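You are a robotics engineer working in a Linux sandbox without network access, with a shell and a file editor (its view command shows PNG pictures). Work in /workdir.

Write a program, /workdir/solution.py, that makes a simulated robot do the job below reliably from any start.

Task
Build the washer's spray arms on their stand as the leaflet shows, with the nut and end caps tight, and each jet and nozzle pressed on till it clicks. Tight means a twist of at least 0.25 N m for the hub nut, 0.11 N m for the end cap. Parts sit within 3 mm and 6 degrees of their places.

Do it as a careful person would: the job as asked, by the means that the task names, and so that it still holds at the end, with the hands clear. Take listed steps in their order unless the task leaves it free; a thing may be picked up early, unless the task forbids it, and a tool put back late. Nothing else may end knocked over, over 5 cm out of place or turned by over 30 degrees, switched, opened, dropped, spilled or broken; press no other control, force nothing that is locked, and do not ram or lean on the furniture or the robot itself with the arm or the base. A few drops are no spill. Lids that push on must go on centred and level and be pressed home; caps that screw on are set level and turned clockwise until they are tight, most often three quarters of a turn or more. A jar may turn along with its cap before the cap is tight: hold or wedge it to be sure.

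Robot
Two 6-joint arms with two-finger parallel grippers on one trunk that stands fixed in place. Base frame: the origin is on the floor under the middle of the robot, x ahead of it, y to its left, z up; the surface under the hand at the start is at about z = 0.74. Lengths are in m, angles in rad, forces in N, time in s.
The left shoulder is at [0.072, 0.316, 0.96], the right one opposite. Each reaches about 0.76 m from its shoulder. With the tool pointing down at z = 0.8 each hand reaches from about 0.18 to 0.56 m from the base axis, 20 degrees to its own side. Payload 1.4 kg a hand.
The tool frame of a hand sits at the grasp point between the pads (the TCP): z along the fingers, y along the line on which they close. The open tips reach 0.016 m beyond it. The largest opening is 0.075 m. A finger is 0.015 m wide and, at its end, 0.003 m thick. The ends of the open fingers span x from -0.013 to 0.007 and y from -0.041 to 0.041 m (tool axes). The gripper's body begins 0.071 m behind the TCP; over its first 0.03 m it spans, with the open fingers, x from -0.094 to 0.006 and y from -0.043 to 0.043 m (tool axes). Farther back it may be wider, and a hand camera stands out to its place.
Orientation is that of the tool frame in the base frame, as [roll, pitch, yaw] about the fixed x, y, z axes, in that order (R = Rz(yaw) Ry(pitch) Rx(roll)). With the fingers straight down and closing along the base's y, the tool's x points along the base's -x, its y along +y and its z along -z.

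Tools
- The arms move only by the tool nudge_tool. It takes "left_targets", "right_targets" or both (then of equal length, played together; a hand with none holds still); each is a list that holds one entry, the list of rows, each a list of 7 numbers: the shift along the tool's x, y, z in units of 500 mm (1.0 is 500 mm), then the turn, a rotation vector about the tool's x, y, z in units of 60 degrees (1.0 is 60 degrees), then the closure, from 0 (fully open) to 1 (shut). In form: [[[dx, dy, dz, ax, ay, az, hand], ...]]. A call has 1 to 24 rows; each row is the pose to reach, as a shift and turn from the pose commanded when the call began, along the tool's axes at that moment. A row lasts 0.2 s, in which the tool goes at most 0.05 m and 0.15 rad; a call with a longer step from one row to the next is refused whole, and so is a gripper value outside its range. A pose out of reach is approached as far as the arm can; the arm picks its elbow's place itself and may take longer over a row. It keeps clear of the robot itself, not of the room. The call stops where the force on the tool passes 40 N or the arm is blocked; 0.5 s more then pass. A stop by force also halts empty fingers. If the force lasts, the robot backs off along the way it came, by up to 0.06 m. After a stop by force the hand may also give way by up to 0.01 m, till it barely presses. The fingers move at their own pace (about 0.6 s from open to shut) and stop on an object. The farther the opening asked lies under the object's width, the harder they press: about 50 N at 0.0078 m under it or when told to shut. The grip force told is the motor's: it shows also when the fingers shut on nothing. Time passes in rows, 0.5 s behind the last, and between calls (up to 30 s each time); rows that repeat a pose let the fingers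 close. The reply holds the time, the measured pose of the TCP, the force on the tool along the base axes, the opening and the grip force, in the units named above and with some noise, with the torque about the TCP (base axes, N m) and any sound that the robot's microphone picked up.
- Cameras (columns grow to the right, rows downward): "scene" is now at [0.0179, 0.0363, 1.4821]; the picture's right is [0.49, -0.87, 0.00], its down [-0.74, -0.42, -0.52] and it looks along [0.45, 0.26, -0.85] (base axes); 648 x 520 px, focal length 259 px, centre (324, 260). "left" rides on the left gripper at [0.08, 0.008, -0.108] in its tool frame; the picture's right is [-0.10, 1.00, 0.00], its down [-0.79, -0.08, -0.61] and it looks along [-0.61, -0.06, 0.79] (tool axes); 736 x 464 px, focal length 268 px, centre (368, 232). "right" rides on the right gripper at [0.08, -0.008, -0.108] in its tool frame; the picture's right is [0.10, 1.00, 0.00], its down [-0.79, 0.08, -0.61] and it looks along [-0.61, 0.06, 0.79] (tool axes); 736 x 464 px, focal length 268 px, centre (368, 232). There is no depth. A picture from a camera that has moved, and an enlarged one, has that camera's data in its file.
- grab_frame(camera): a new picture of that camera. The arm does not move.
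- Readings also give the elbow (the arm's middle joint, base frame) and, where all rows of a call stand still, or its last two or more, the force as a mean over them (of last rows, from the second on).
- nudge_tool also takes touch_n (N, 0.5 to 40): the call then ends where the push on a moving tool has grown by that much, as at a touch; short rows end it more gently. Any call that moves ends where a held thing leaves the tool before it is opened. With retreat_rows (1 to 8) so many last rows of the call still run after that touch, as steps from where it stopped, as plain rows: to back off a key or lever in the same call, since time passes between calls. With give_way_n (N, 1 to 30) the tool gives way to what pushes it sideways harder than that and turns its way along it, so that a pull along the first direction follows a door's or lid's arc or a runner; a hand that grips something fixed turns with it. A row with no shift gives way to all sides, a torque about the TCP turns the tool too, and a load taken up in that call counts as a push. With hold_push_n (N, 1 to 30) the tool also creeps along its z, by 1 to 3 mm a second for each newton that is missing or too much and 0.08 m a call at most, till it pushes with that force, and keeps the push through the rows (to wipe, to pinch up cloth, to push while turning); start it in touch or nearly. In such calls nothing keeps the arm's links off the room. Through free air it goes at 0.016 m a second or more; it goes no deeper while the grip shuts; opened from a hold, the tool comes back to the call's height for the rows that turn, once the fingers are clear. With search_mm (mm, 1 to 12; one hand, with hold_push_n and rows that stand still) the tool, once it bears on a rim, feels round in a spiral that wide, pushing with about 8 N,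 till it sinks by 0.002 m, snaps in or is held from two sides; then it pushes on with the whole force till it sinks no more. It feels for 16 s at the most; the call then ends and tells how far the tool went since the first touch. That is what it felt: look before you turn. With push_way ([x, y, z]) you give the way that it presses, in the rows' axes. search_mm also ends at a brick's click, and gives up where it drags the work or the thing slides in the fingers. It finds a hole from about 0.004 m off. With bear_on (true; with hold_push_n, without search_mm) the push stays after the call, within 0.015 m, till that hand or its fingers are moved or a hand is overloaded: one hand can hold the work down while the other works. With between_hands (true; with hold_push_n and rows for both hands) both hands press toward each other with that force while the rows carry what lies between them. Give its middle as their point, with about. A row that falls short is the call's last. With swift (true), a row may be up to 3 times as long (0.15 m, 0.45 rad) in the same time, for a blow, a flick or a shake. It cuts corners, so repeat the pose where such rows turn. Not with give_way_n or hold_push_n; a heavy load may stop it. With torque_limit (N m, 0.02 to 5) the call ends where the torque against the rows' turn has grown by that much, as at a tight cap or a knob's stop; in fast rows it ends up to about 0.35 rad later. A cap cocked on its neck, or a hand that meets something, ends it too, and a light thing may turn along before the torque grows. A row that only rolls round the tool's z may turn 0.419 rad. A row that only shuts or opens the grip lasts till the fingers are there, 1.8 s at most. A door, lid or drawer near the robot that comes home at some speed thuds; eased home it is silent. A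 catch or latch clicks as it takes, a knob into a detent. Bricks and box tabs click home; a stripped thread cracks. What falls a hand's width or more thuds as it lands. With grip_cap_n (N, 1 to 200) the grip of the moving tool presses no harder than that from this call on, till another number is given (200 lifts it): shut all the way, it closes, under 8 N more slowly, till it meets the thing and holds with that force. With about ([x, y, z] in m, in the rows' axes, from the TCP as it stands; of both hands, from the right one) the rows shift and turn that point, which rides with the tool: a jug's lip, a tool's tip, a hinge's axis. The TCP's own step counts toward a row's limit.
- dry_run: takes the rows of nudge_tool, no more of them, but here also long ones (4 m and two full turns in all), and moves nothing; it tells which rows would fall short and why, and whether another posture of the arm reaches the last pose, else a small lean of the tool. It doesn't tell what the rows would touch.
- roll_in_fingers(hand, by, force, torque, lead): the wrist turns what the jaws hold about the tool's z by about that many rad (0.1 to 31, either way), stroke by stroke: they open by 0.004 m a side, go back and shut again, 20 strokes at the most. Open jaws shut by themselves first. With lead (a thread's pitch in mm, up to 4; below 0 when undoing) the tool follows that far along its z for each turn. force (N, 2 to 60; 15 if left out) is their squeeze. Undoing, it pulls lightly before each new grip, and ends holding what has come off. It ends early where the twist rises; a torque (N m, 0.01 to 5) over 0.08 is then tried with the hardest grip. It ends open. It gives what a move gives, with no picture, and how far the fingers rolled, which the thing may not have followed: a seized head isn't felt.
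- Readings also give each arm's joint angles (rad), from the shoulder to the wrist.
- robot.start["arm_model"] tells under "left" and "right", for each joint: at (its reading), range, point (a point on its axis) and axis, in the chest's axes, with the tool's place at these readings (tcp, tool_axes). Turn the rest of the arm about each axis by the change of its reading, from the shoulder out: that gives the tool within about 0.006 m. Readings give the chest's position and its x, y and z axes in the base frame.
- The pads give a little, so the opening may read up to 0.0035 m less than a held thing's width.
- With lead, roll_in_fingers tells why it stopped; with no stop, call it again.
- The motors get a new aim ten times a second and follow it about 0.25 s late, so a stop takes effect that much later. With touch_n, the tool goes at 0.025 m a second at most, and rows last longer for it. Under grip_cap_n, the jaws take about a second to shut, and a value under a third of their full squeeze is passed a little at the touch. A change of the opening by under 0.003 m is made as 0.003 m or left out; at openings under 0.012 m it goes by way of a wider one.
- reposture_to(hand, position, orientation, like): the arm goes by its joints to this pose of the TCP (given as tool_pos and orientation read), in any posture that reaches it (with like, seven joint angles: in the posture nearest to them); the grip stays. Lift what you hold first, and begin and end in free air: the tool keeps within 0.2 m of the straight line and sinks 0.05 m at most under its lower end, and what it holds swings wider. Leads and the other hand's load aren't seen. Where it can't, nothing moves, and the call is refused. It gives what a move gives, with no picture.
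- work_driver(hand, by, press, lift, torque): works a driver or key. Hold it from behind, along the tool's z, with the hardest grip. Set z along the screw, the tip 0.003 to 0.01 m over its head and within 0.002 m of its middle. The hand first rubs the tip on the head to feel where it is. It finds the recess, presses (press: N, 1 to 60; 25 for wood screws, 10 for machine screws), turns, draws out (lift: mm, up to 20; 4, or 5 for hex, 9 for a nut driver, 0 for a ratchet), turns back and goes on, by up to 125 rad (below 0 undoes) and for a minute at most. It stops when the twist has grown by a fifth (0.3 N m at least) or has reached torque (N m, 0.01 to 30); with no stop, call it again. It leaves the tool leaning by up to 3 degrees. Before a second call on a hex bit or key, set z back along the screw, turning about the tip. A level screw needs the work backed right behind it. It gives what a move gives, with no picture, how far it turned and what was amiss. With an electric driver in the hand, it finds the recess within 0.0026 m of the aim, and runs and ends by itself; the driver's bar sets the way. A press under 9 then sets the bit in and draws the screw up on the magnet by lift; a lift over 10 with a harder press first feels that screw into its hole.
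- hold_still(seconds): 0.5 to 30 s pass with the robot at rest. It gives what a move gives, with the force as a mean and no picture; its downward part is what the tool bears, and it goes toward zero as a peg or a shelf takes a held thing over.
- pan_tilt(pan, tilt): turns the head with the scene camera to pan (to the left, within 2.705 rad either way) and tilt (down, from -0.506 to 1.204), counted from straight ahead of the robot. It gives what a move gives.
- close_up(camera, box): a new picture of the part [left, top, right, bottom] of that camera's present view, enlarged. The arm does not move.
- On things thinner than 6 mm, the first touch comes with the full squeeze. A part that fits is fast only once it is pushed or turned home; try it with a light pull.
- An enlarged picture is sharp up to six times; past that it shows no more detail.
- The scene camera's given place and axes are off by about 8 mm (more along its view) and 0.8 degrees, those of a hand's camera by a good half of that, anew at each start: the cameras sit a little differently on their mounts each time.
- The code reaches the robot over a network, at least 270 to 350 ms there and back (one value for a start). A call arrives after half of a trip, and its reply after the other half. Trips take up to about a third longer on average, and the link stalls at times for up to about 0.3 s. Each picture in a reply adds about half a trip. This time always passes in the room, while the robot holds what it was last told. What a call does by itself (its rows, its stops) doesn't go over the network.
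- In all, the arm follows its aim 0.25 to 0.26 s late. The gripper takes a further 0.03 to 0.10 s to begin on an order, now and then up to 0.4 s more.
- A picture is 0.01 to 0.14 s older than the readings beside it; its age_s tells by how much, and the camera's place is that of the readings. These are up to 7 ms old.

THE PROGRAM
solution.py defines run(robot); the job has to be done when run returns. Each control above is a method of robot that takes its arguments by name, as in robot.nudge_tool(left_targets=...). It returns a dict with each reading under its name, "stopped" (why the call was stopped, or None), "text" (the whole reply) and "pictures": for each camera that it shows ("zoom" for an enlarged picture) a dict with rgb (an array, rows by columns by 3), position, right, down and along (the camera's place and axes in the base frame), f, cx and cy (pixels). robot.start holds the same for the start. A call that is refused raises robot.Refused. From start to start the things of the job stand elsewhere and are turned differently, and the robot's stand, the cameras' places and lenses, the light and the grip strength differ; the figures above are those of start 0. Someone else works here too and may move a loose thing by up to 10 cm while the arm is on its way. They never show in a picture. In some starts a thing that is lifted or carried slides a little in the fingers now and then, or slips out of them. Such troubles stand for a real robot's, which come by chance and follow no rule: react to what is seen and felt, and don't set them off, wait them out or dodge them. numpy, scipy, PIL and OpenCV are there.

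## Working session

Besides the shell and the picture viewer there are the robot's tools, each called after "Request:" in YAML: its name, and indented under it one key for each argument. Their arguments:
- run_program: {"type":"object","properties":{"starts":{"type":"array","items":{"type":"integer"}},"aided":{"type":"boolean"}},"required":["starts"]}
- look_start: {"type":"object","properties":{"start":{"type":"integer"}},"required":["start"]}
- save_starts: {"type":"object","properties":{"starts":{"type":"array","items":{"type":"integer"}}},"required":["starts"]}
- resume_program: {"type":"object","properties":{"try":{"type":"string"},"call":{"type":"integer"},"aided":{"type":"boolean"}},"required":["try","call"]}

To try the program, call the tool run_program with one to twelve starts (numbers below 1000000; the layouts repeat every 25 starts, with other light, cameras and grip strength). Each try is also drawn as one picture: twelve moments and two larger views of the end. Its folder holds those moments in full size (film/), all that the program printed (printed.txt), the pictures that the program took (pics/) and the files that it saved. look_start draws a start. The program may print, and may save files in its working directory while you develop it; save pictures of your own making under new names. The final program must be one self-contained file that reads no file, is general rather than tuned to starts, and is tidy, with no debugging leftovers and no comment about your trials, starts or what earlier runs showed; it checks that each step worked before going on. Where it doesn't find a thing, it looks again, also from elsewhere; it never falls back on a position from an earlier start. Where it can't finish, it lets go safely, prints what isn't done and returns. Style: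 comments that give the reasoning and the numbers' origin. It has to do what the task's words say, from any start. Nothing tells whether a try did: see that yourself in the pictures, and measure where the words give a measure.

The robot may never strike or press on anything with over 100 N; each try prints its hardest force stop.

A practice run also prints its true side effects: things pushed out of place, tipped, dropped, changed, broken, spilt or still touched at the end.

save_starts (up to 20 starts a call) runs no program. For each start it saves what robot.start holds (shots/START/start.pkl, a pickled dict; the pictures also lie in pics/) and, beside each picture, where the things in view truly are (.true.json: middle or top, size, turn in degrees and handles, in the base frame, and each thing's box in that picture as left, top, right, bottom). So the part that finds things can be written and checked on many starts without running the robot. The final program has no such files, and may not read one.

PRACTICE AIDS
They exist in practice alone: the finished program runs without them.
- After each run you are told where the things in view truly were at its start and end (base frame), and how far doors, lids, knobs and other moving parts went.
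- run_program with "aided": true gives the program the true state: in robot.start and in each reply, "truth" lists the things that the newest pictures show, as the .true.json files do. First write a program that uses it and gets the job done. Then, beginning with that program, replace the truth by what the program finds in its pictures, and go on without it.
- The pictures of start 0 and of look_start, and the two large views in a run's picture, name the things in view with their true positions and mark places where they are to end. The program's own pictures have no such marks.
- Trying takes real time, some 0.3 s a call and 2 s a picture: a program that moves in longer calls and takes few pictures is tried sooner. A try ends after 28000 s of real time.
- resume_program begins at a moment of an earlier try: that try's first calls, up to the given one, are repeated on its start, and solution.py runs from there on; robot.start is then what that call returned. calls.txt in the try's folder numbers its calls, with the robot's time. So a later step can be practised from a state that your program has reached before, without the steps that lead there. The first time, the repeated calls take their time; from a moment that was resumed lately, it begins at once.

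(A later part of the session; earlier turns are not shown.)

```bash
cd /workdir/src; cat e_plan.py f_cal.py g_find.py
```

```text
from d_arm import *
# ---------------------------------------------------------------- room for the hand

CELL, CORNER, CELLS = 0.002, np.array([-0.3, -1.0]), (700, 1100)
PLATFORM = (0.165, 0.47, 0.885)     # front, half width and top of the robot's own body


def cells(X):
    return (np.asarray(X)[..., :2] - CORNER) / CELL


class Relief:
    """The height of everything on the table, as a map. All of it stands on the table, so a
    hand that is clear somewhere can also get there from straight above."""

    MARGINS = (0.002, 0.006, 0.012, 0.024)

    def __init__(self, fixed, things):
        self.heights = fixed.copy()
        for shape, T in things:
            for piece in shape:
                if isinstance(piece, Solid):
                    X = apply(T, piece.points)
                    corners = cv2.convexHull(np.rint(cells(X)[:, ::-1]).astype(np.int32))
                    u, v, w, h = cv2.boundingRect(corners)
                    window = self.heights[max(v, 0):v + h, max(u, 0):u + w]
                    layer = cv2.fillConvexPoly(np.zeros_like(window), corners - [max(u, 0), max(v, 0)],
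                                               float(X[:, 2].max())) if window.size else 0
                    np.maximum(window, layer, out=window)
        disc = lambda r: cv2.getStructuringElement(cv2.MORPH_ELLIPSE, (2 * round(r / CELL) + 1,) * 2)
        self.widened = [cv2.dilate(self.heights, disc(r)) for r in self.MARGINS]

    def height(self, X, margin):
        """The highest thing within MARGINS[margin] of each point."""
        i, j = np.moveaxis(np.clip(np.rint(cells(X)).astype(int), 0, np.array(CELLS) - 1), -1, 0)
        return self.widened[margin][i, j]

    def gap(self, X, margin):
        """The least height of each row of points over it."""
        return (X[..., 2] - self.height(X, margin)).min(-1)


def finger_points(shut, wide):
    """Points on the fingers' edges while they go from wide to shut: near the tips, and above."""
    points = []
    for z in (16, 11, 5, -2, -10, -20, -31, -42, -52, -62):
        back, front, thick = (np.interp(-z, [-f[0] for f in FINGER], [f[k] for f in FINGER]) for k in (1, 2, 3))
        points += [(x, side * y, z) for x in (back, front) + ((0,) if z == 16 else ()) for side in (1, -1)
                   for y in (shut / MM / 2 + 2, wide / MM / 2 + thick)]
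    points = np.array(points) * MM
    return points[points[:, 2] > 0], points[points[:, 2] < 0]


# The palm, the camera on its bar, and the wrist motors, in the tool's axes.
BODY = np.array([(x, y, -68) for x in (-95, -70, -45, -22, 0) for y in (-42, -21, 0, 21, 42)]
                + [(x, y, z) for x, z in ((101, -127), (83, -107), (73, -125)) for y in (-22, 0, 22)]
                + [(x, 0, -120) for x in (15, 35, 55)]
                + [(-44 + 62 * np.cos(a), 62 * np.sin(a), z) for z in (-160, -200)
                   for a in np.arange(12) * np.pi / 6]) * MM


def forearm_points(side, q):
    """Points along the underside of the arm, from the elbow to the wrist."""
    lean, slope = q[..., 1, None], (q[..., 1] + q[..., 2] - KINK)[..., None]
    along = np.linspace(0, FOREARM, 8)
    r = 0.02 + UPPER_ARM * np.sin(lean) + along * np.sin(slope)
    z = UPPER_ARM * np.cos(lean) + along * np.cos(slope) - 0.06
    return np.stack([r * np.cos(q[..., :1]), r * np.sin(q[..., :1]), z], -1) + shoulder(side)


def effort(arm, T, relief, shut, wide):
    """How awkward each of these poses is for the arm: infinite if out of reach or blocked,
    else growing as the joints near their stops or the hand nears something."""
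    q = arm.roughly(T)
    room = leeway(arm.side, q)
    cost = np.full(len(T), np.inf)
    k = room > 0.1
    T, q, room = T[k], q[k], room[k]
    tips, fingers = (apply(T, points) for points in finger_points(shut, wide))
    body = np.concatenate([apply(T, BODY), forearm_points(arm.side, q)], 1)
    # The tips may brush what the part stands on; the rest has to stay above everything.
    blocked = (relief.gap(tips, 0) < -2.2 * MM) | (relief.gap(fingers, 0) < 2 * MM) | (relief.gap(body, 2) < 2 * MM)
    near = (1.0 * (relief.gap(tips, 1) < -2.2 * MM) + 1.0 * (relief.gap(fingers, 1) < 4 * MM)
            + 0.3 * (relief.gap(fingers, 2) < 4 * MM) + 0.7 * (relief.gap(body, 3) < 10 * MM))
    cost[k] = np.where(blocked, np.inf, 0.2 / room + near + 3 * T[:, 2, 1] ** 2)
    return cost


def in_sight(relief, eyes, X):
    """Whether nothing stands between each eye and the point X."""
    rays = unit(eyes - X)[:, None] * np.arange(0.03, 0.13, 0.004)[:, None]
    return relief.gap(X + rays, 1) > 0


def raised(arm, T, by):
    """The pose that much higher, drawn in toward the shoulder as far as the reach demands."""
    inward = unit((shoulder(arm.side) - T[:3, 3]) * [1, 1, 0])
    options = shift(T, by * (UP + np.linspace(0, 1, 11)[:, None] * inward))
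    room = leeway(arm.side, arm.roughly(options))
    enough = room >= min(0.15, leeway(arm.side, arm.roughly(T)), room.max()) - 1e-9
    return options[np.argmax(enough)]


def travel(arm, goal, relief, rest=2):
    """Up, across by the joints, and down; as low as is safe, so that a part that slips out
    does not fall far."""
    hand = np.vstack(finger_points(arm.width, arm.width) + (BODY,))
    load = np.zeros((0, 3)) if arm.held is None else apply(arm.held.grip, arm.held.kind.skin)
    start, base, twist = arm.T, arm.base, arm.twist(arm.q, 0)
    lifts = (0, 0.02, 0.04, 0.07, 0.1, 0.14, 0.19)
    for up, down in sorted(itertools.product(lifts, lifts), key=sum):
        a, b = raised(arm, start, up), raised(arm, goal, down)
        ends = arm.roughly(np.array([a, b]))
        if leeway(arm.side, ends).min() < 0.02:
            continue
        way = np.linspace(*ends, 4 + int(np.abs(ends[1] - ends[0]).max() / 0.03))
        T = base @ np.array([forward(arm.side, q + twist)[0] for q in way])
        points = np.concatenate([apply(T, np.vstack([hand, load])), forearm_points(arm.side, way)], 1)
        if relief.gap(points, 3).min() > 0.012:
            rise = [arm.angles(P) for P in steps(start, a, 0.03, 0.1)] if up else [arm.q]
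            sink = [arm.angles(P) for P in [b] + (steps(b, goal, 0.025, 0.1) if down else [])]
            # The arm runs a quarter second late, so it waits a row at each corner.
            corner = lambda q, lift: [q] * (2 if lift else 1)
            path = rise + corner(rise[-1], up) + arm.sweep(rise[-1], sink[0]) + corner(sink[0], down) + sink[1:]
            return arm.follow(path, rest)
    raise Trouble('no free way for the %s arm' % arm.hand)


# ---------------------------------------------------------------- grips

TILTS = np.arange(-180, 180, 5) * DEG


def grip_pose(kind, tilt):
    """The tool in the part's frame, `tilt` off its axis. The pads are to cover as much of that
    axis as they can while the corners of the tips, 7 mm to each side, keep off whatever the
    part may stand or lie on."""
    sin, cos = np.sin(tilt), np.cos(tilt)
    height = kind.bite + 7 * MM * abs(sin)
    height = kind.height / 2 if abs(cos) < 0.2 else height if cos > 0 else kind.height - height
    deep = np.sign(sin) * min(6.5 * MM * abs(sin) ** 1.5, kind.radius - 1.5 * MM - 7 * MM * abs(cos))
    R = pointing(0, tilt)
    return pose(R, [deep, 0, height] - R @ TIP)


def opening(kind, roomy):
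    return min(kind.width + (0.018 if roomy else 0.009), OPEN)


def spin_level(T):
    """A round part turned about its axis so that its y is level."""
    z = T[:3, 2]
    y = unit(np.cross(UP, z)) if norm(z[:2]) > 1e-3 else np.array([0., 1, 0])
    return pose(np.c_[np.cross(y, z), y, z], T[:3, 3])


def stances(arm, kind, T, relief, spins=24, extra=None):
    """For each tilt of the grip: the least effort of holding the part where it is at T, the
    tool's pose for it, and whether the fingers may open wide there."""
    turns = np.arange(spins) * 2 * np.pi / spins if kind.round else np.array([0, np.pi])
    grips = np.array([grip_pose(kind, tilt) for tilt in TILTS])
    P = (spin_level(T) if kind.round else T) @ pose(rz(turns))[None] @ grips[:, None]
    cost = np.full((2,) + P.shape[:2], np.inf)
    k = (P[..., 2, 2] < -np.cos(66 * DEG)) & (np.abs(P[..., 2, 1]) < (0.5 if kind.round else 0.8))
    k &= (np.abs(TILTS) <= kind.most_tilt + 1e-6)[:, None]
    if k.any():
        more = 0 if extra is None else extra(arm, P[k])
        for roomy in (0, 1):
            cost[roomy][k] = effort(arm, P[k], relief, kind.width, opening(kind, roomy)) + more + 0.6 * (1 - roomy)
    spin, rows = cost.min(0).argmin(1), np.arange(len(TILTS))
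    return cost.min(0)[rows, spin], P[rows, spin], cost[:, rows, spin].argmin(0)


def viewpoints(arm, X, relief, distance=0.2):
    """Poses from which the hand's camera sees X past the fingertips, the best first."""
    toward = heading_of(X - shoulder(arm.side))
    heading, tilt, far = (a.ravel() for a in np.meshgrid(np.arange(-90, 91, 15) * DEG, np.arange(-15, 50, 10) * DEG,
                                                         distance * np.array([1, 1.2, 1.5, 2])))
    R = pointing(toward + heading, tilt)
    sight = R @ arm.lens[:3, :3] @ unit(np.array([0, -0.36, 1]))
    T = pose(R, X - sight * far[:, None] - R @ arm.lens[:3, 3])
    cost = effort(arm, T, relief, OPEN, OPEN) + 3 * far / distance + 3 * sight[:, 2] + 0.2 * np.abs(heading)
    cost += 3 * np.maximum(0, 0.35 - angle_between(sight, -UP))      # a slant shows which end is up
    low = relief.gap(apply(T, np.vstack(finger_points(OPEN, OPEN) + (BODY,))), 3) < 0.025
    cost[low | ~in_sight(relief, apply(T, [arm.lens[:3, 3]])[:, 0], X)] = np.inf
    return [T[i] for i in np.argsort(cost) if np.isfinite(cost[i])]

from e_plan import *
# ---------------------------------------------------------------- calibration

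def sight_stand(view, T, reach, swing):
    """The stand's pose in this view, if it is within `reach` and the angle `swing` of T, and the
    weight matrix of that pose; None if it is not seen well."""
    plate, grain = STAND.shape[:1], 2 * MM if reach > 0.02 else MM
    search = Search(view.patch(T[:3, 3], 0.14 + reach, grain), BLUE)
    turns = np.arange(-(swing // (3 * DEG)), swing / (3 * DEG)) * 3 * DEG
    tries = [search.best(plate, moved(T, np.r_[view.T[:3, 2] * d, UP * a]), reach)
             for a in turns for d in ((-0.02, 0, 0.02) if reach > 0.04 else (0,))]
    T0 = T  #DBG
    T = expected = max(tries, key=lambda t: t[0])[1]
    prior = stiffness(np.eye(3), 0.02, 0.06)
    T = refine([view], plate, T, expected, prior, grain * np.array([6, 4, 2.5, 1.5]), BLUE)[0]
    T, share, H = refine([view], STAND.shape, T, expected, prior, [0.003, 0.002, 0.0015], count=400)
    say('   stand', mmdeg(diff(T, T0)), round(share, 2))  #DBG
    return (T, H) if share > 0.65 else None


def fit_errors(arm):
    """The arm's errors under which all its sightings of the stand agree."""
    for tolerance in (1e4, 100, 30, 30):
        H = np.diag(arm.SPREAD ** -2.)
        pull = H @ (arm.USUAL - arm.errors)
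        for q, play, stand, relative, W in arm.sightings:
            tool = arm.true_pose(q, play)
            camera, at = tool @ arm.lens, stand[:3, 3]
            rigid = lambda R, centre: np.block([[R, np.cross(R.T, at - centre).T], [0 * R, R]])
            Jq = jacobian(arm.side, q + arm.twist(q, play), apply(inv(arm.base), at))
            J = W @ np.c_[Jq, rigid(tool[:3, :3], camera[:3, 3]), rigid(np.eye(3), shoulder(arm.side)),
                          Jq * weight_torques(arm.side, q), -Jq * play]
            miss = W @ diff(stand, camera @ relative)
            w = 1 / (1 + miss @ miss / tolerance)
            H += w * J.T @ J
            pull += w * J.T @ miss
        arm.errors += np.linalg.solve(H, pull)


def calibration_postures(arm, X, relief, count):
    """Postures as unlike each other as can be, from which the camera has X clear of the fingers."""
    n = 20000
    draw = np.random.default_rng(0).uniform
    toward, reach = heading_of(X - shoulder(arm.side)) + draw(-0.9, 0.9, n), draw(0.2, 0.62, n)
    place = shoulder(arm.side) + np.c_[reach * np.cos(toward), reach * np.sin(toward), draw(-0.04, 0.04, n)]
    T = pose(pointing(toward + draw(-0.5, 0.5, n), draw(-20, 50, n) * DEG) @ rz(draw(-100, 100, n) * DEG), place)
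    c = (inv(T @ arm.lens) @ np.r_[X, 1])[:, :3]
    near = max(0.42, norm(X - shoulder(arm.side)) - 0.2)
    T = T[(c[:, 2] > 0.15) & (norm(c) < near) & (np.abs(c[:, 0] / c[:, 2]) < 0.7) & (np.abs(c[:, 1] / c[:, 2] + 0.42) < 0.16)]
    q = arm.roughly(T)
    high = relief.gap(apply(T, np.vstack(finger_points(OPEN, OPEN) + (BODY,))), 3) > 0.04
    q = q[high & (leeway(arm.side, q) > 0.25)]
    if len(q) < count:
        raise Trouble('the %s hand cannot get a view of the stand' % arm.hand)
    chosen = [q[norm(q - q.mean(0)).argmin()]]
    while len(chosen) < count:
        chosen.append(q[norm(q[:, None] - chosen).min(1).argmax()])
    tour = [chosen.pop(0)]
    while chosen:
        tour.append(chosen.pop(int(norm(np.array(chosen) - tour[-1]).argmin())))
    return tour


def calibrate(arm, stand, relief):
    """The readings are some degrees off. Pictures of the stand from unlike postures tell how."""
    for q in calibration_postures(arm, stand[:3, 3], relief, 10):
        travel(arm, arm.true_pose(q, 0), relief, rest=3)
        view = arm.look(stand[:3, 3] + 0.03 * UP, 0.45 if len(arm.sightings) < 3 else 0.26)
        seen = sight_stand(view, stand, *((0.07, 10 * DEG) if len(arm.sightings) < 5 else (0.02, DEG)))
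        if seen:
            # Beyond the picture's own error, a posture repeats to about 0.4 mm and 0.1 degrees.
            spread = np.linalg.inv(seen[1]) + np.diag([0.4 * MM] * 3 + [0.1 * DEG] * 3) ** 2
            arm.sightings.append((arm.q, arm.play, stand, inv(view.T) @ seen[0], np.linalg.inv(np.linalg.cholesky(spread))))
            fit_errors(arm)
    say('calibrated', arm.hand, (arm.errors[:6] / DEG).round(1), mmdeg(arm.errors[6:12]), mmdeg(arm.errors[12:18]), (arm.errors[18:] / DEG).round(2))  #DBG
    if len(arm.sightings) < 5:
        raise Trouble('the %s hand did not find the stand' % arm.hand)

from f_cal import *
# ---------------------------------------------------------------- parts seen from close by

class Part:
    """A part at the pose T; `grip` is its pose in the tool while held, `seat` where it was mounted."""

    def __init__(self, kind, T):
        self.kind, self.T, self.grip, self.seat = kind, T, None, None

    @property
    def middle(self):
        return middle(self.kind, self.T)


def middle(kind, T):
    return apply(T, [0, 0, kind.height / 2])


def resting(kind, R, X, ground):
    """The pose with the axes R that has its middle over X and its lowest point on the ground."""
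    T = pose(R, X - R[:, 2] * kind.height / 2)
    return shift(T, (ground - apply(T, kind.points)[:, 2].min()) * UP)


def attitudes(kind, R):
    """The ways that a part may have come to rest: on an end, on its side, or leaning on an edge."""
    if not kind.round:
        return [rz(yaw * DEG) @ R @ rx(roll * DEG) for yaw in (-6, -3, 0, 3, 6) for roll in (-20, 0, 20)]
    leans = ((0, 1), (22, 8), (55, 10), (90, 16), (125, 10), (158, 8), (180, 1))
    return [rz(2 * np.pi * k / n) @ ry(lean * DEG) for lean, n in leans[:4 if kind.reversible else None] for k in range(n)]


def locate(view, kind, X, ground, reach, turns):
    """The rating and the pose of a part that rests within `reach` of X, turned in one of these ways."""
    grain = np.clip(kind.radius / 28, 0.35 * MM, MM)
    search = Search(view.patch(X, kind.radius + kind.height / 2 + reach, grain), kind.tint)
    tries = sorted((search.best(kind.shape, resting(kind, R, X, ground), reach) for R in turns), key=lambda t: -t[0])
    # The readings leave the height of the ground uncertain by 3 mm.
    prior = stiffness(np.eye(3), [0.02, 0.02, 0.003], 0.15 if len(turns) > 1 else 0.03)
    found = []
    for _, T in tries[:4]:
        centre = middle(kind, T)
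        level = middle(kind, resting(kind, T[:3, :3], centre, ground))[2]
        T = shift(T, view.on_level(view.project(centre), level) - centre)
        T = refine([view], kind.shape, T, T, prior, grain * np.array([5, 3, 2, 1.2]), kind.tint, kind.edge_count)[0]
        found.append((search.map(kind.shape, T, 0, kind.edge_count)[0, 0], T))
    say('      locate', kind.name, [(round(float(t[0]), 2), round(float(f[0]), 2), round(angle_between(f[1][:3, 2], UP) / DEG)) for t, f in zip(tries, found)])  #DBG
    return max(found, key=lambda f: f[0])
```

```bash
cd /workdir/src; cat h_bench.py i_hands.py
```

```text
from g_find import *
# ---------------------------------------------------------------- the bench as a whole

class Seat:
    """Where a part belongs: at (x, z) on the stand or on an arm, going on over a tip at `entry`."""

    def __init__(self, kind, on, x, z, entry, yaw=0):
        self.kind, self.on, self.part = kind, on, None
        self.T, self.depth = pose(rz(yaw * DEG), np.array([x, 0, z]) * MM), (entry - z) * MM


def leaflet():
    """The seats in the leaflet's order."""
    column = [Seat(RING, None, 0, 40, 101), Seat(WASH_ARM, None, 0, 49, 101), Seat(SPACER, None, 0, 69, 101),
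              Seat(RINSE_ARM, None, 0, 88, 101, 90), Seat(WASHER, None, 0, 102, 123), Seat(NUT, None, 0, 105.5, 123)]
    return (column + [Seat(CAP, column[1], x, 20, 30) for x in NECK_X]
            + [Seat(JET, column[1], x, 20, 28) for x in JET_X] + [Seat(NOZZLE, column[3], x, 14, 22) for x in NOZZLE_X])


class Bench:
    """What is known of the table: its fixed relief, the stand, the parts and their seats."""

    def __init__(self, fixed, stand, parts):
        self.fixed, self.stand, self.parts = fixed, Part(STAND, stand), parts
        self.seats, self.reserved = leaflet(), []

    def loose(self, kind=None):
        return [p for p in self.parts if p.seat is None and p.grip is None and kind in (None, p.kind)]

    def place_of(self, seat, stand=None):
        """A seat's pose in the base frame; for None, the stand's."""
        if seat is None:
            return self.stand.T if stand is None else stand
        return self.place_of(seat.on, stand) @ seat.T

    def assembly(self, *but, around=None):
        """The stand and what is on it; `around` gives a seat and the pose in which its carrier was seen."""
        stand = self.stand.T if around is None else around[1] @ inv(self.place_of(around[0].on, np.eye(4)))
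        mounted = [(s.kind.shape, self.place_of(s, stand)) for s in self.seats if s.part and s.part not in but]
        return mounted + ([] if self.stand in but else [(STAND.shape, stand)])

    def relief(self, *but, more=()):
        things = [(p.kind.shape, p.T) for p in self.loose() if p not in but]
        return Relief(self.fixed, self.assembly(*but) + things + list(more))

    def ground(self, X):
        i, j = np.clip(np.rint(cells(X)).astype(int), 0, np.array(CELLS) - 1).T
        return self.fixed[i, j]

    def lay(self, part, T):
        """Notes a part's pose, which the arm's errors may have put below the ground."""
        X = apply(T, part.kind.points)
        lowest = X[X[:, 2].argmin()]
        part.T = shift(T, max(0, min(self.ground(lowest), self.ground(middle(part.kind, T))) - lowest[2]) * UP)


# ---------------------------------------------------------------- planning a part's way

MOVE = 3.       # each pick and put costs as much as this much awkwardness


def free_spots(bench, part, count=6):
    """Places on the bare table that are easy to reach and leave the hand room, well apart."""
    relief = bench.relief(part, more=bench.reserved)
    x, y = (a.ravel() for a in np.meshgrid(np.arange(0.2, 0.62, 0.02), np.arange(-0.8, 0.9, 0.02)))
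    X = np.c_[x, y, np.full(len(x), TABLE)]
    around = lambda r: relief.height(X[:, None] + circle(r / MM, 0, n=12), 3).max(1) - TABLE
    reach = np.array([norm((X - shoulder(side))[:, :2]) for side in SIDES.values()])
    cost = ((reach.min(0) - 0.36) / 0.1) ** 2 + 20 * around(0.05) + 8 * around(0.1) + 2 * norm(X - part.middle)
    cost[np.maximum(around(0), around(min(part.kind.radius, 0.03))) > MM] = np.inf
    spots = []
    while len(spots) < count and np.isfinite(cost.min()):
        spots.append(X[cost.argmin()])
        cost[norm(X - spots[-1]) < 0.09] = np.inf
    return spots


def lay_downs(bench, part):
    """Poses in which the part could be laid down on its way."""
    kind, turns = part.kind, [np.eye(3)]
    if not kind.round:
        turns = [rz(a) for a in np.arange(6) * np.pi / 6]
    elif part.T[2, 2] < 0.7:
        turns += [rx(np.pi)] + [rz(a) @ ry(np.pi / 2) for a in np.arange(8) * np.pi / 4]
    poses = [resting(kind, R, X, TABLE) for X in free_spots(bench, part, 6 if kind.round else 20) for R in turns]
    if kind.round:
        return poses
    relief = bench.relief(part, more=bench.reserved)
    return [T for T in poses if relief.height(apply(T, kind.skin), 2).max() < TABLE + MM][:12]


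def mounting_stances(arm, bench, seat, relief):
    """As `stances`, for a part on its seat. The hand camera has to see the seat past the part."""
    T = bench.place_of(seat)
    tip = T[:3, 3] + seat.depth * UP

    def extra(arm, P):
        high = shift(P, (seat.depth + GAP) * UP)
        eyes = apply(high, [arm.lens[:3, 3]])[:, 0]
        return np.where(leeway(arm.side, arm.roughly(high)) > 0.08, 4. * ~in_sight(relief, eyes, tip), np.inf)

    cost, P, roomy = stances(arm, seat.kind, T, relief, extra=extra)
    cost += ((TILTS - 5 * DEG) / (20 * DEG)) ** 2
    allowed = (TILTS > -16 * DEG) & (TILTS < 41 * DEG)
    return np.where(allowed, cost, np.inf), P, roomy


GAP = 0.03      # a part hovers this far over its seat's tip, so that the camera sees both


def next_move(arms, bench, part, seat):
    """The first leg of the cheapest way of the part to its seat, or, without one, to any free
    spot. Gives the arm, its stance for the pick and the put, and the pose to lay the part down
    in (None for the seat itself)."""
    kind, relief = part.kind, bench.relief(part)
    picks = [stances(arm, kind, part.T, relief) for arm in arms]
    if not any(np.isfinite(pick[0]).any() for pick in picks):
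        raise OutOfReach('no hand can take the %s where it lies' % kind.name)

    def best(picks, puts, slants):
        """A part may be let go slanting by a few steps of tilt; it falls on its face then."""
        options = []
        for arm, pick, put in zip(arms, picks, puts):
            for slant in slants:
                total = pick[0] + np.roll(put[0], -slant) + 0.3 * slant ** 2 + MOVE
                i = total.argmin()
                j = (i + slant) % len(TILTS)
                options.append((total[i], arm, (pick[1][i], pick[2][i]), (put[1][j], put[2][j])))
        return min(options, key=lambda option: option[0])

    mounts = seat and [mounting_stances(arm, bench, seat, relief) for arm in arms]
    options = [best(picks, mounts, (0,)) + (None,)] if seat else []
    if not options or options[0][0] > 2 * MOVE + 3:
        poses = lay_downs(bench, part)
        stops = [[stances(arm, kind, T, relief) for arm in arms] for T in poses]
        slants = range(-3, 4) if kind.round else range(-2, 3)
        rest = np.array([best(stop, mounts, (0,))[0] if seat else MOVE * (1 - T[2, 2]) for stop, T in zip(stops, poses)])
        if seat and len(poses) and part.T[2, 2] < 0.7:
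            table = np.array([[stance[0] for stance in stop] for stop in stops])
            eased = np.min([np.roll(table, -s, 2) + 0.3 * s ** 2 for s in slants], 0)
            legs = (table[:, None] + eased[None]).min((2, 3)) + MOVE
            for _ in range(3):
                rest = np.minimum(rest, (legs + rest).min(1))
        for stop, T, left in zip(stops, poses, rest):
            leg = best(picks, stop, slants)
            options.append((leg[0] + left,) + leg[1:] + (T,))
    choice = min(options, key=lambda option: option[0], default=(np.inf,))
    if not np.isfinite(choice[0]):
        raise Trouble('found no way for the %s' % kind.name)
    say('   plan', kind.name, round(choice[0], 1), choice[1].hand, 'tilts', [round(angle_between(s[0][:3, 2], -UP) / DEG) for s in choice[2:4]], 'roomy', choice[2][1], choice[3][1], 'to', None if choice[4] is None else (choice[4][:3, 3], choice[4][:3, 2]))  #DBG
    return choice[1:]


def plan_stand(arms, bench):
    """The nut and the caps need a hand that points straight down, which it does only within
    0.44 m of its shoulder. Gives the arm, its grip on the post, and the stand's poses on the
    way to a place where all seats are that near."""
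    start, plate = bench.stand.T, oblong(100, 70, 0, 15)
    plate = np.vstack([plate, (plate + np.roll(plate, 1, 0)) / 2])
    x, y, yaw = (a.ravel() for a in np.meshgrid(np.arange(0.24, 0.5, 0.01), np.arange(-0.2, 0.21, 0.02) + start[1, 3],
                                                np.arange(-40, 41, 5) * DEG))
    goals = pose(rz(yaw) @ start[:3, :3], np.c_[x, y, np.full(len(x), TABLE)])
    # The fingers can turn the stand only while it slides, by about 3 rad a metre.
    length = norm(goals[:, :3, 3] - start[:3, 3])
    cost = np.where(np.abs(yaw) < 3 * length, 2 * yaw ** 2 + 2 * length, np.inf)
    for seat in bench.seats[5:]:
        X = bench.place_of(seat, goals)[:, :3, 3]
        reach = np.min([norm((X - shoulder(side))[:, :2]) for side in SIDES.values()], 0)
        cost += ((reach - 0.3) / (0.14 if seat.kind in (NUT, CAP) else 0.2)) ** 6
        cost += (np.maximum(0, PLATFORM[0] + 0.09 - X[:, 0]) / 0.03) ** 2
    ways = pose(rz(yaw[:, None] * SHARES) @ start[:3, :3],
                start[:3, 3] + (goals[:, None, :3, 3] - start[:3, 3]) * SHARES[:, None])
    bare = Relief(bench.fixed, [])
    cost[bare.height(apply(ways[:, 2:], plate), 2).max((1, 2)) > TABLE + MM] = np.inf
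    for part in bench.loose():
        cost += (1. if part.kind.round else 4.) * in_the_way(part, ways)
    relief = bench.relief(*bench.loose(), bench.stand)
    for way in ways[np.argsort(cost)[:min(200, np.isfinite(cost).sum())]]:
        options = []
        for arm, quarter, tilt in itertools.product(arms, range(4), np.arange(0, 50, 5) * DEG):
            grip = pose(rz(quarter * np.pi / 2)) @ grip_pose(STAND, tilt)
            options.append((effort(arm, way @ grip, relief, 0.018, 0.05).max() + tilt + quarter % 2, arm, grip))
        total, arm, grip = min(options, key=lambda option: option[0])
        if total < 5:
            return arm, grip, way
    raise Trouble('found no place for the stand within reach')


SHARES = np.linspace(0, 1, 9)


def in_the_way(part, ways):
    """Whether a part lies in the plate's path, or where the arms will hang over it."""
    X = apply(part.T, part.kind.skin if not part.kind.round else [[0, 0, 0]])
    size = part.kind.width / 2 if part.kind.round else 0
    local = np.abs(apply(inv(ways), X))[..., :2] - size
    within = lambda local, a, b: np.all(local < (a, b), -1).any(-1)
    return within(local, 0.125, 0.095).any(-1) | within(local[..., -1, :, :], 0.2, 0.06) | within(local[..., -1, :, :], 0.05, 0.165)
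from h_bench import *
# ---------------------------------------------------------------- taking and laying down

HOVER = 0.055
PARK = np.array([1.2, -0.5, 1.3, 1.2, 0, 0])        # folded at the robot's side, out of the head's view


def park(arm, bench):
    if not arm.parked:
        travel(arm, arm.true_pose(PARK * [arm.side, 1, 1, 1, 1, 1], 0), bench.relief(), rest=0)
        arm.parked = True


def go(arm, goal, bench, rest=3):
    """Only one arm is over the table at a time."""
    park(arm.other, bench)
    arm.parked = False
    travel(arm, goal, bench.relief(), rest)


def span_of(kind, reach):
    return min(2 * (kind.radius + reach) + kind.height, 0.4)


def lowest(part):
    return apply(part.T, part.kind.points)[:, 2].min()


def inspect(arms, bench, part):
    """Finds how a part lies, from close by, and where its neighbours are."""
    kind, relief = part.kind, bench.relief()
    arm = min(arms, key=lambda arm: norm(part.middle - shoulder(arm.side)))
    places = viewpoints(arm, part.middle + kind.height / 2 * UP, relief, 0.19 if kind.round else 0.24)
    for place in places[:1] + [P for P in places if angle_between(P[:3, 0], places[0][:3, 0]) > 0.7][:1]:
        go(arm, place, bench)
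        view = arm.look(part.middle, span_of(kind, 0.025), bench.assembly())
        rating, T = locate(view, kind, part.middle, lowest(part), 0.02, attitudes(kind, part.T[:3, :3]))
        say('   inspect', kind.name, round(rating, 2), mmdeg(middle(kind, T) - part.middle), T[:3, 2], 'ground', round(lowest(Part(kind, T)), 4))  #DBG
        show(view, [(kind.shape, T)], 'inspect %s %.2f' % (kind.name, rating), count=kind.edge_count * 3); keep(view, 'inspect', kind=kind, pose=T)  #DBG
        if rating > kind.convincing:
            drift = (middle(kind, T) - part.middle) * [1, 1, 0]
            for other in bench.loose():
                if other is not part and norm(other.middle - part.middle) < 0.1:
                    other.T = shift(other.T, drift)
            return bench.lay(part, T)
    raise Trouble('the %s is not where it was' % kind.name)


def see_grip(arm, view=None):
    """Measures how the part sits between the fingers. The pads centre and square it, but it may
    lie anywhere along them, and may swivel."""
    part, T = arm.held, arm.T
    kind, expected = part.kind, T @ part.grip
    view = view or arm.look(middle(kind, expected), span_of(kind, 0.012))
    grain = np.clip(kind.radius / 28, 0.3 * MM, MM)
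    search = Search(view.patch(middle(kind, expected), min(kind.radius, 0.12) + 0.022, grain), kind.tint)
    start = search.best(kind.shape, expected, 0.008)[1]
    prior = stiffness(T[:3, :3], [0.004, 0.002, 0.004], [0.03, 0.1, 0.03])
    seen, share, H = refine([view], kind.shape, start, expected, prior, np.array([2, 1.3, 0.8, 0.5, 0.35]) * MM, kind.tint, 2 * kind.edge_count)
    rating = search.map(kind.shape, seen, 0, kind.edge_count)[0, 0]
    say('   grip', kind.name, round(rating, 2), round(share, 2), 'change', mmdeg(diff(inv(T) @ seen, part.grip)), 'middle', mmdeg(middle(kind, inv(T) @ seen)), 'sd', mmdeg(np.sqrt(np.diag(np.linalg.inv(H)))), 'width', arm.width)  #DBG
    show(view, [(kind.shape, seen)], 'grip %s %.2f' % (kind.name, rating), count=kind.edge_count * 3); keep(view, 'grip', kind=kind, pose=seen, tool=T, width=arm.width)  #DBG
    if rating < kind.convincing - 0.15 or arm.width < kind.width - 0.005:
        raise Trouble('the %s is no longer in the fingers' % kind.name)
    part.grip = inv(T) @ seen


def pick(arm, bench, part, stance):
    kind, (goal, roomy) = part.kind, stance
    arm.jaws(opening(kind, roomy))
    go(arm, raised(arm, goal, HOVER), bench)
    view = arm.look(part.middle, span_of(kind, 0.016), bench.assembly())
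    rating, T = locate(view, kind, part.middle, lowest(part), 0.012, [part.T[:3, :3]])
    say('   hover', kind.name, round(rating, 2), mmdeg(diff(T, part.T)))  #DBG
    show(view, [(kind.shape, T)], 'hover %s %.2f' % (kind.name, rating), count=kind.edge_count * 3); keep(view, 'hover', kind=kind, pose=T)  #DBG
    if rating < kind.convincing - 0.1:
        raise Trouble('the %s has been moved' % kind.name)
    goal = shift(goal, middle(kind, T) - part.middle) if kind.round else T @ inv(part.T) @ goal
    arm.line(raised(arm, goal, 0.03), goal)
    arm.settle(goal, TIP, 1.3 * MM, kind.round and abs(part.T[2, 2]) > 0.9)
    part.grip = inv(arm.T) @ T
    arm.jaws(0)
    say('   shut', arm.width, arm.reply[arm.hand + '_finger_force'], mmdeg(diff(arm.T, goal)))  #DBG
    if not -0.004 < arm.width - kind.width < 0.002:
        part.grip = None
        arm.jaws(opening(kind, roomy))
        arm.line(raised(arm, arm.T, HOVER))
        raise Trouble('the fingers missed the %s' % kind.name)
    part.grip = shift(part.grip, [0, -middle(kind, part.grip)[1], 0])
    arm.held = part
    arm.line(raised(arm, arm.T, 0.04), rest=3)
    see_grip(arm)


def let_go(arm, roomy, rise=0.04):
    part = arm.held
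    part.T = arm.T @ part.grip
    arm.jaws(opening(part.kind, roomy))
    arm.held = part.grip = None
    arm.line(raised(arm, arm.T, rise), rest=1)


def put(arm, bench, stance, T):
    part, (goal, roomy) = arm.held, stance
    kind = part.kind
    go(arm, raised(arm, goal, 0.04), bench)
    see_grip(arm)
    # Aiming 1.5 mm too low costs under a newton, and spares the part a fall.
    down = resting(kind, (goal @ part.grip)[:3, :3], middle(kind, T), TABLE - 1.5 * MM)
    goal = down @ inv(part.grip)
    arm.line(raised(arm, goal, 0.015), goal)
    say('   put', mmdeg(diff(arm.T, goal)))  #DBG
    let_go(arm, roomy)
    part.T = T


def drag_stand(arm, bench, grip, way):
    """Slides the stand along the table by its post."""
    arm.jaws(0.05)
    go(arm, raised(arm, bench.stand.T @ grip, 0.1), bench)
    T = see_stand(arm, bench)
    goal = T @ grip
    arm.line(raised(arm, goal, 0.06), goal)
    arm.settle(goal, TIP, 2 * MM)
    arm.jaws(0)
    say('   post', arm.width, mmdeg(diff(arm.T, goal)))  #DBG
    if arm.width > 0.012:
        grip = inv(T) @ arm.T
        # The first steps only bend the soft joints, till they pull with the 20 N that it takes.
        path = steps(T, shift(way[-1], (T[2, 3] - TABLE) * UP), 0.02, 0.07)
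        for P in path[:1] + path + path[-1:]:
            arm.strain(P @ grip)
            say('   dragged', mmdeg(diff(arm.T, P @ grip)), arm.reply[arm.hand + '_force'], arm.width)  #DBG
        arm.relax()
        bench.stand.T = level(arm.T @ inv(grip))
    arm.jaws(0.05)
    arm.line(raised(arm, arm.T, 0.1), rest=3)
    bench.stand.T = level(see_stand(arm, bench))


def level(T):
    return pose(rz(heading_of(T[:3, 0])), [*T[:2, 3], TABLE])


def see_stand(arm, bench):
    view = arm.look(bench.stand.T[:3, 3] + 0.03 * UP, 0.26, bench.assembly(bench.stand))
    seen = sight_stand(view, bench.stand.T, 0.025, 31 * DEG)
    show(view, [(STAND.shape, seen[0] if seen else bench.stand.T)], 'stand', count=1500)  #DBG
    if not seen:
        raise Trouble('the stand is not where it was')
    return seen[0]
```

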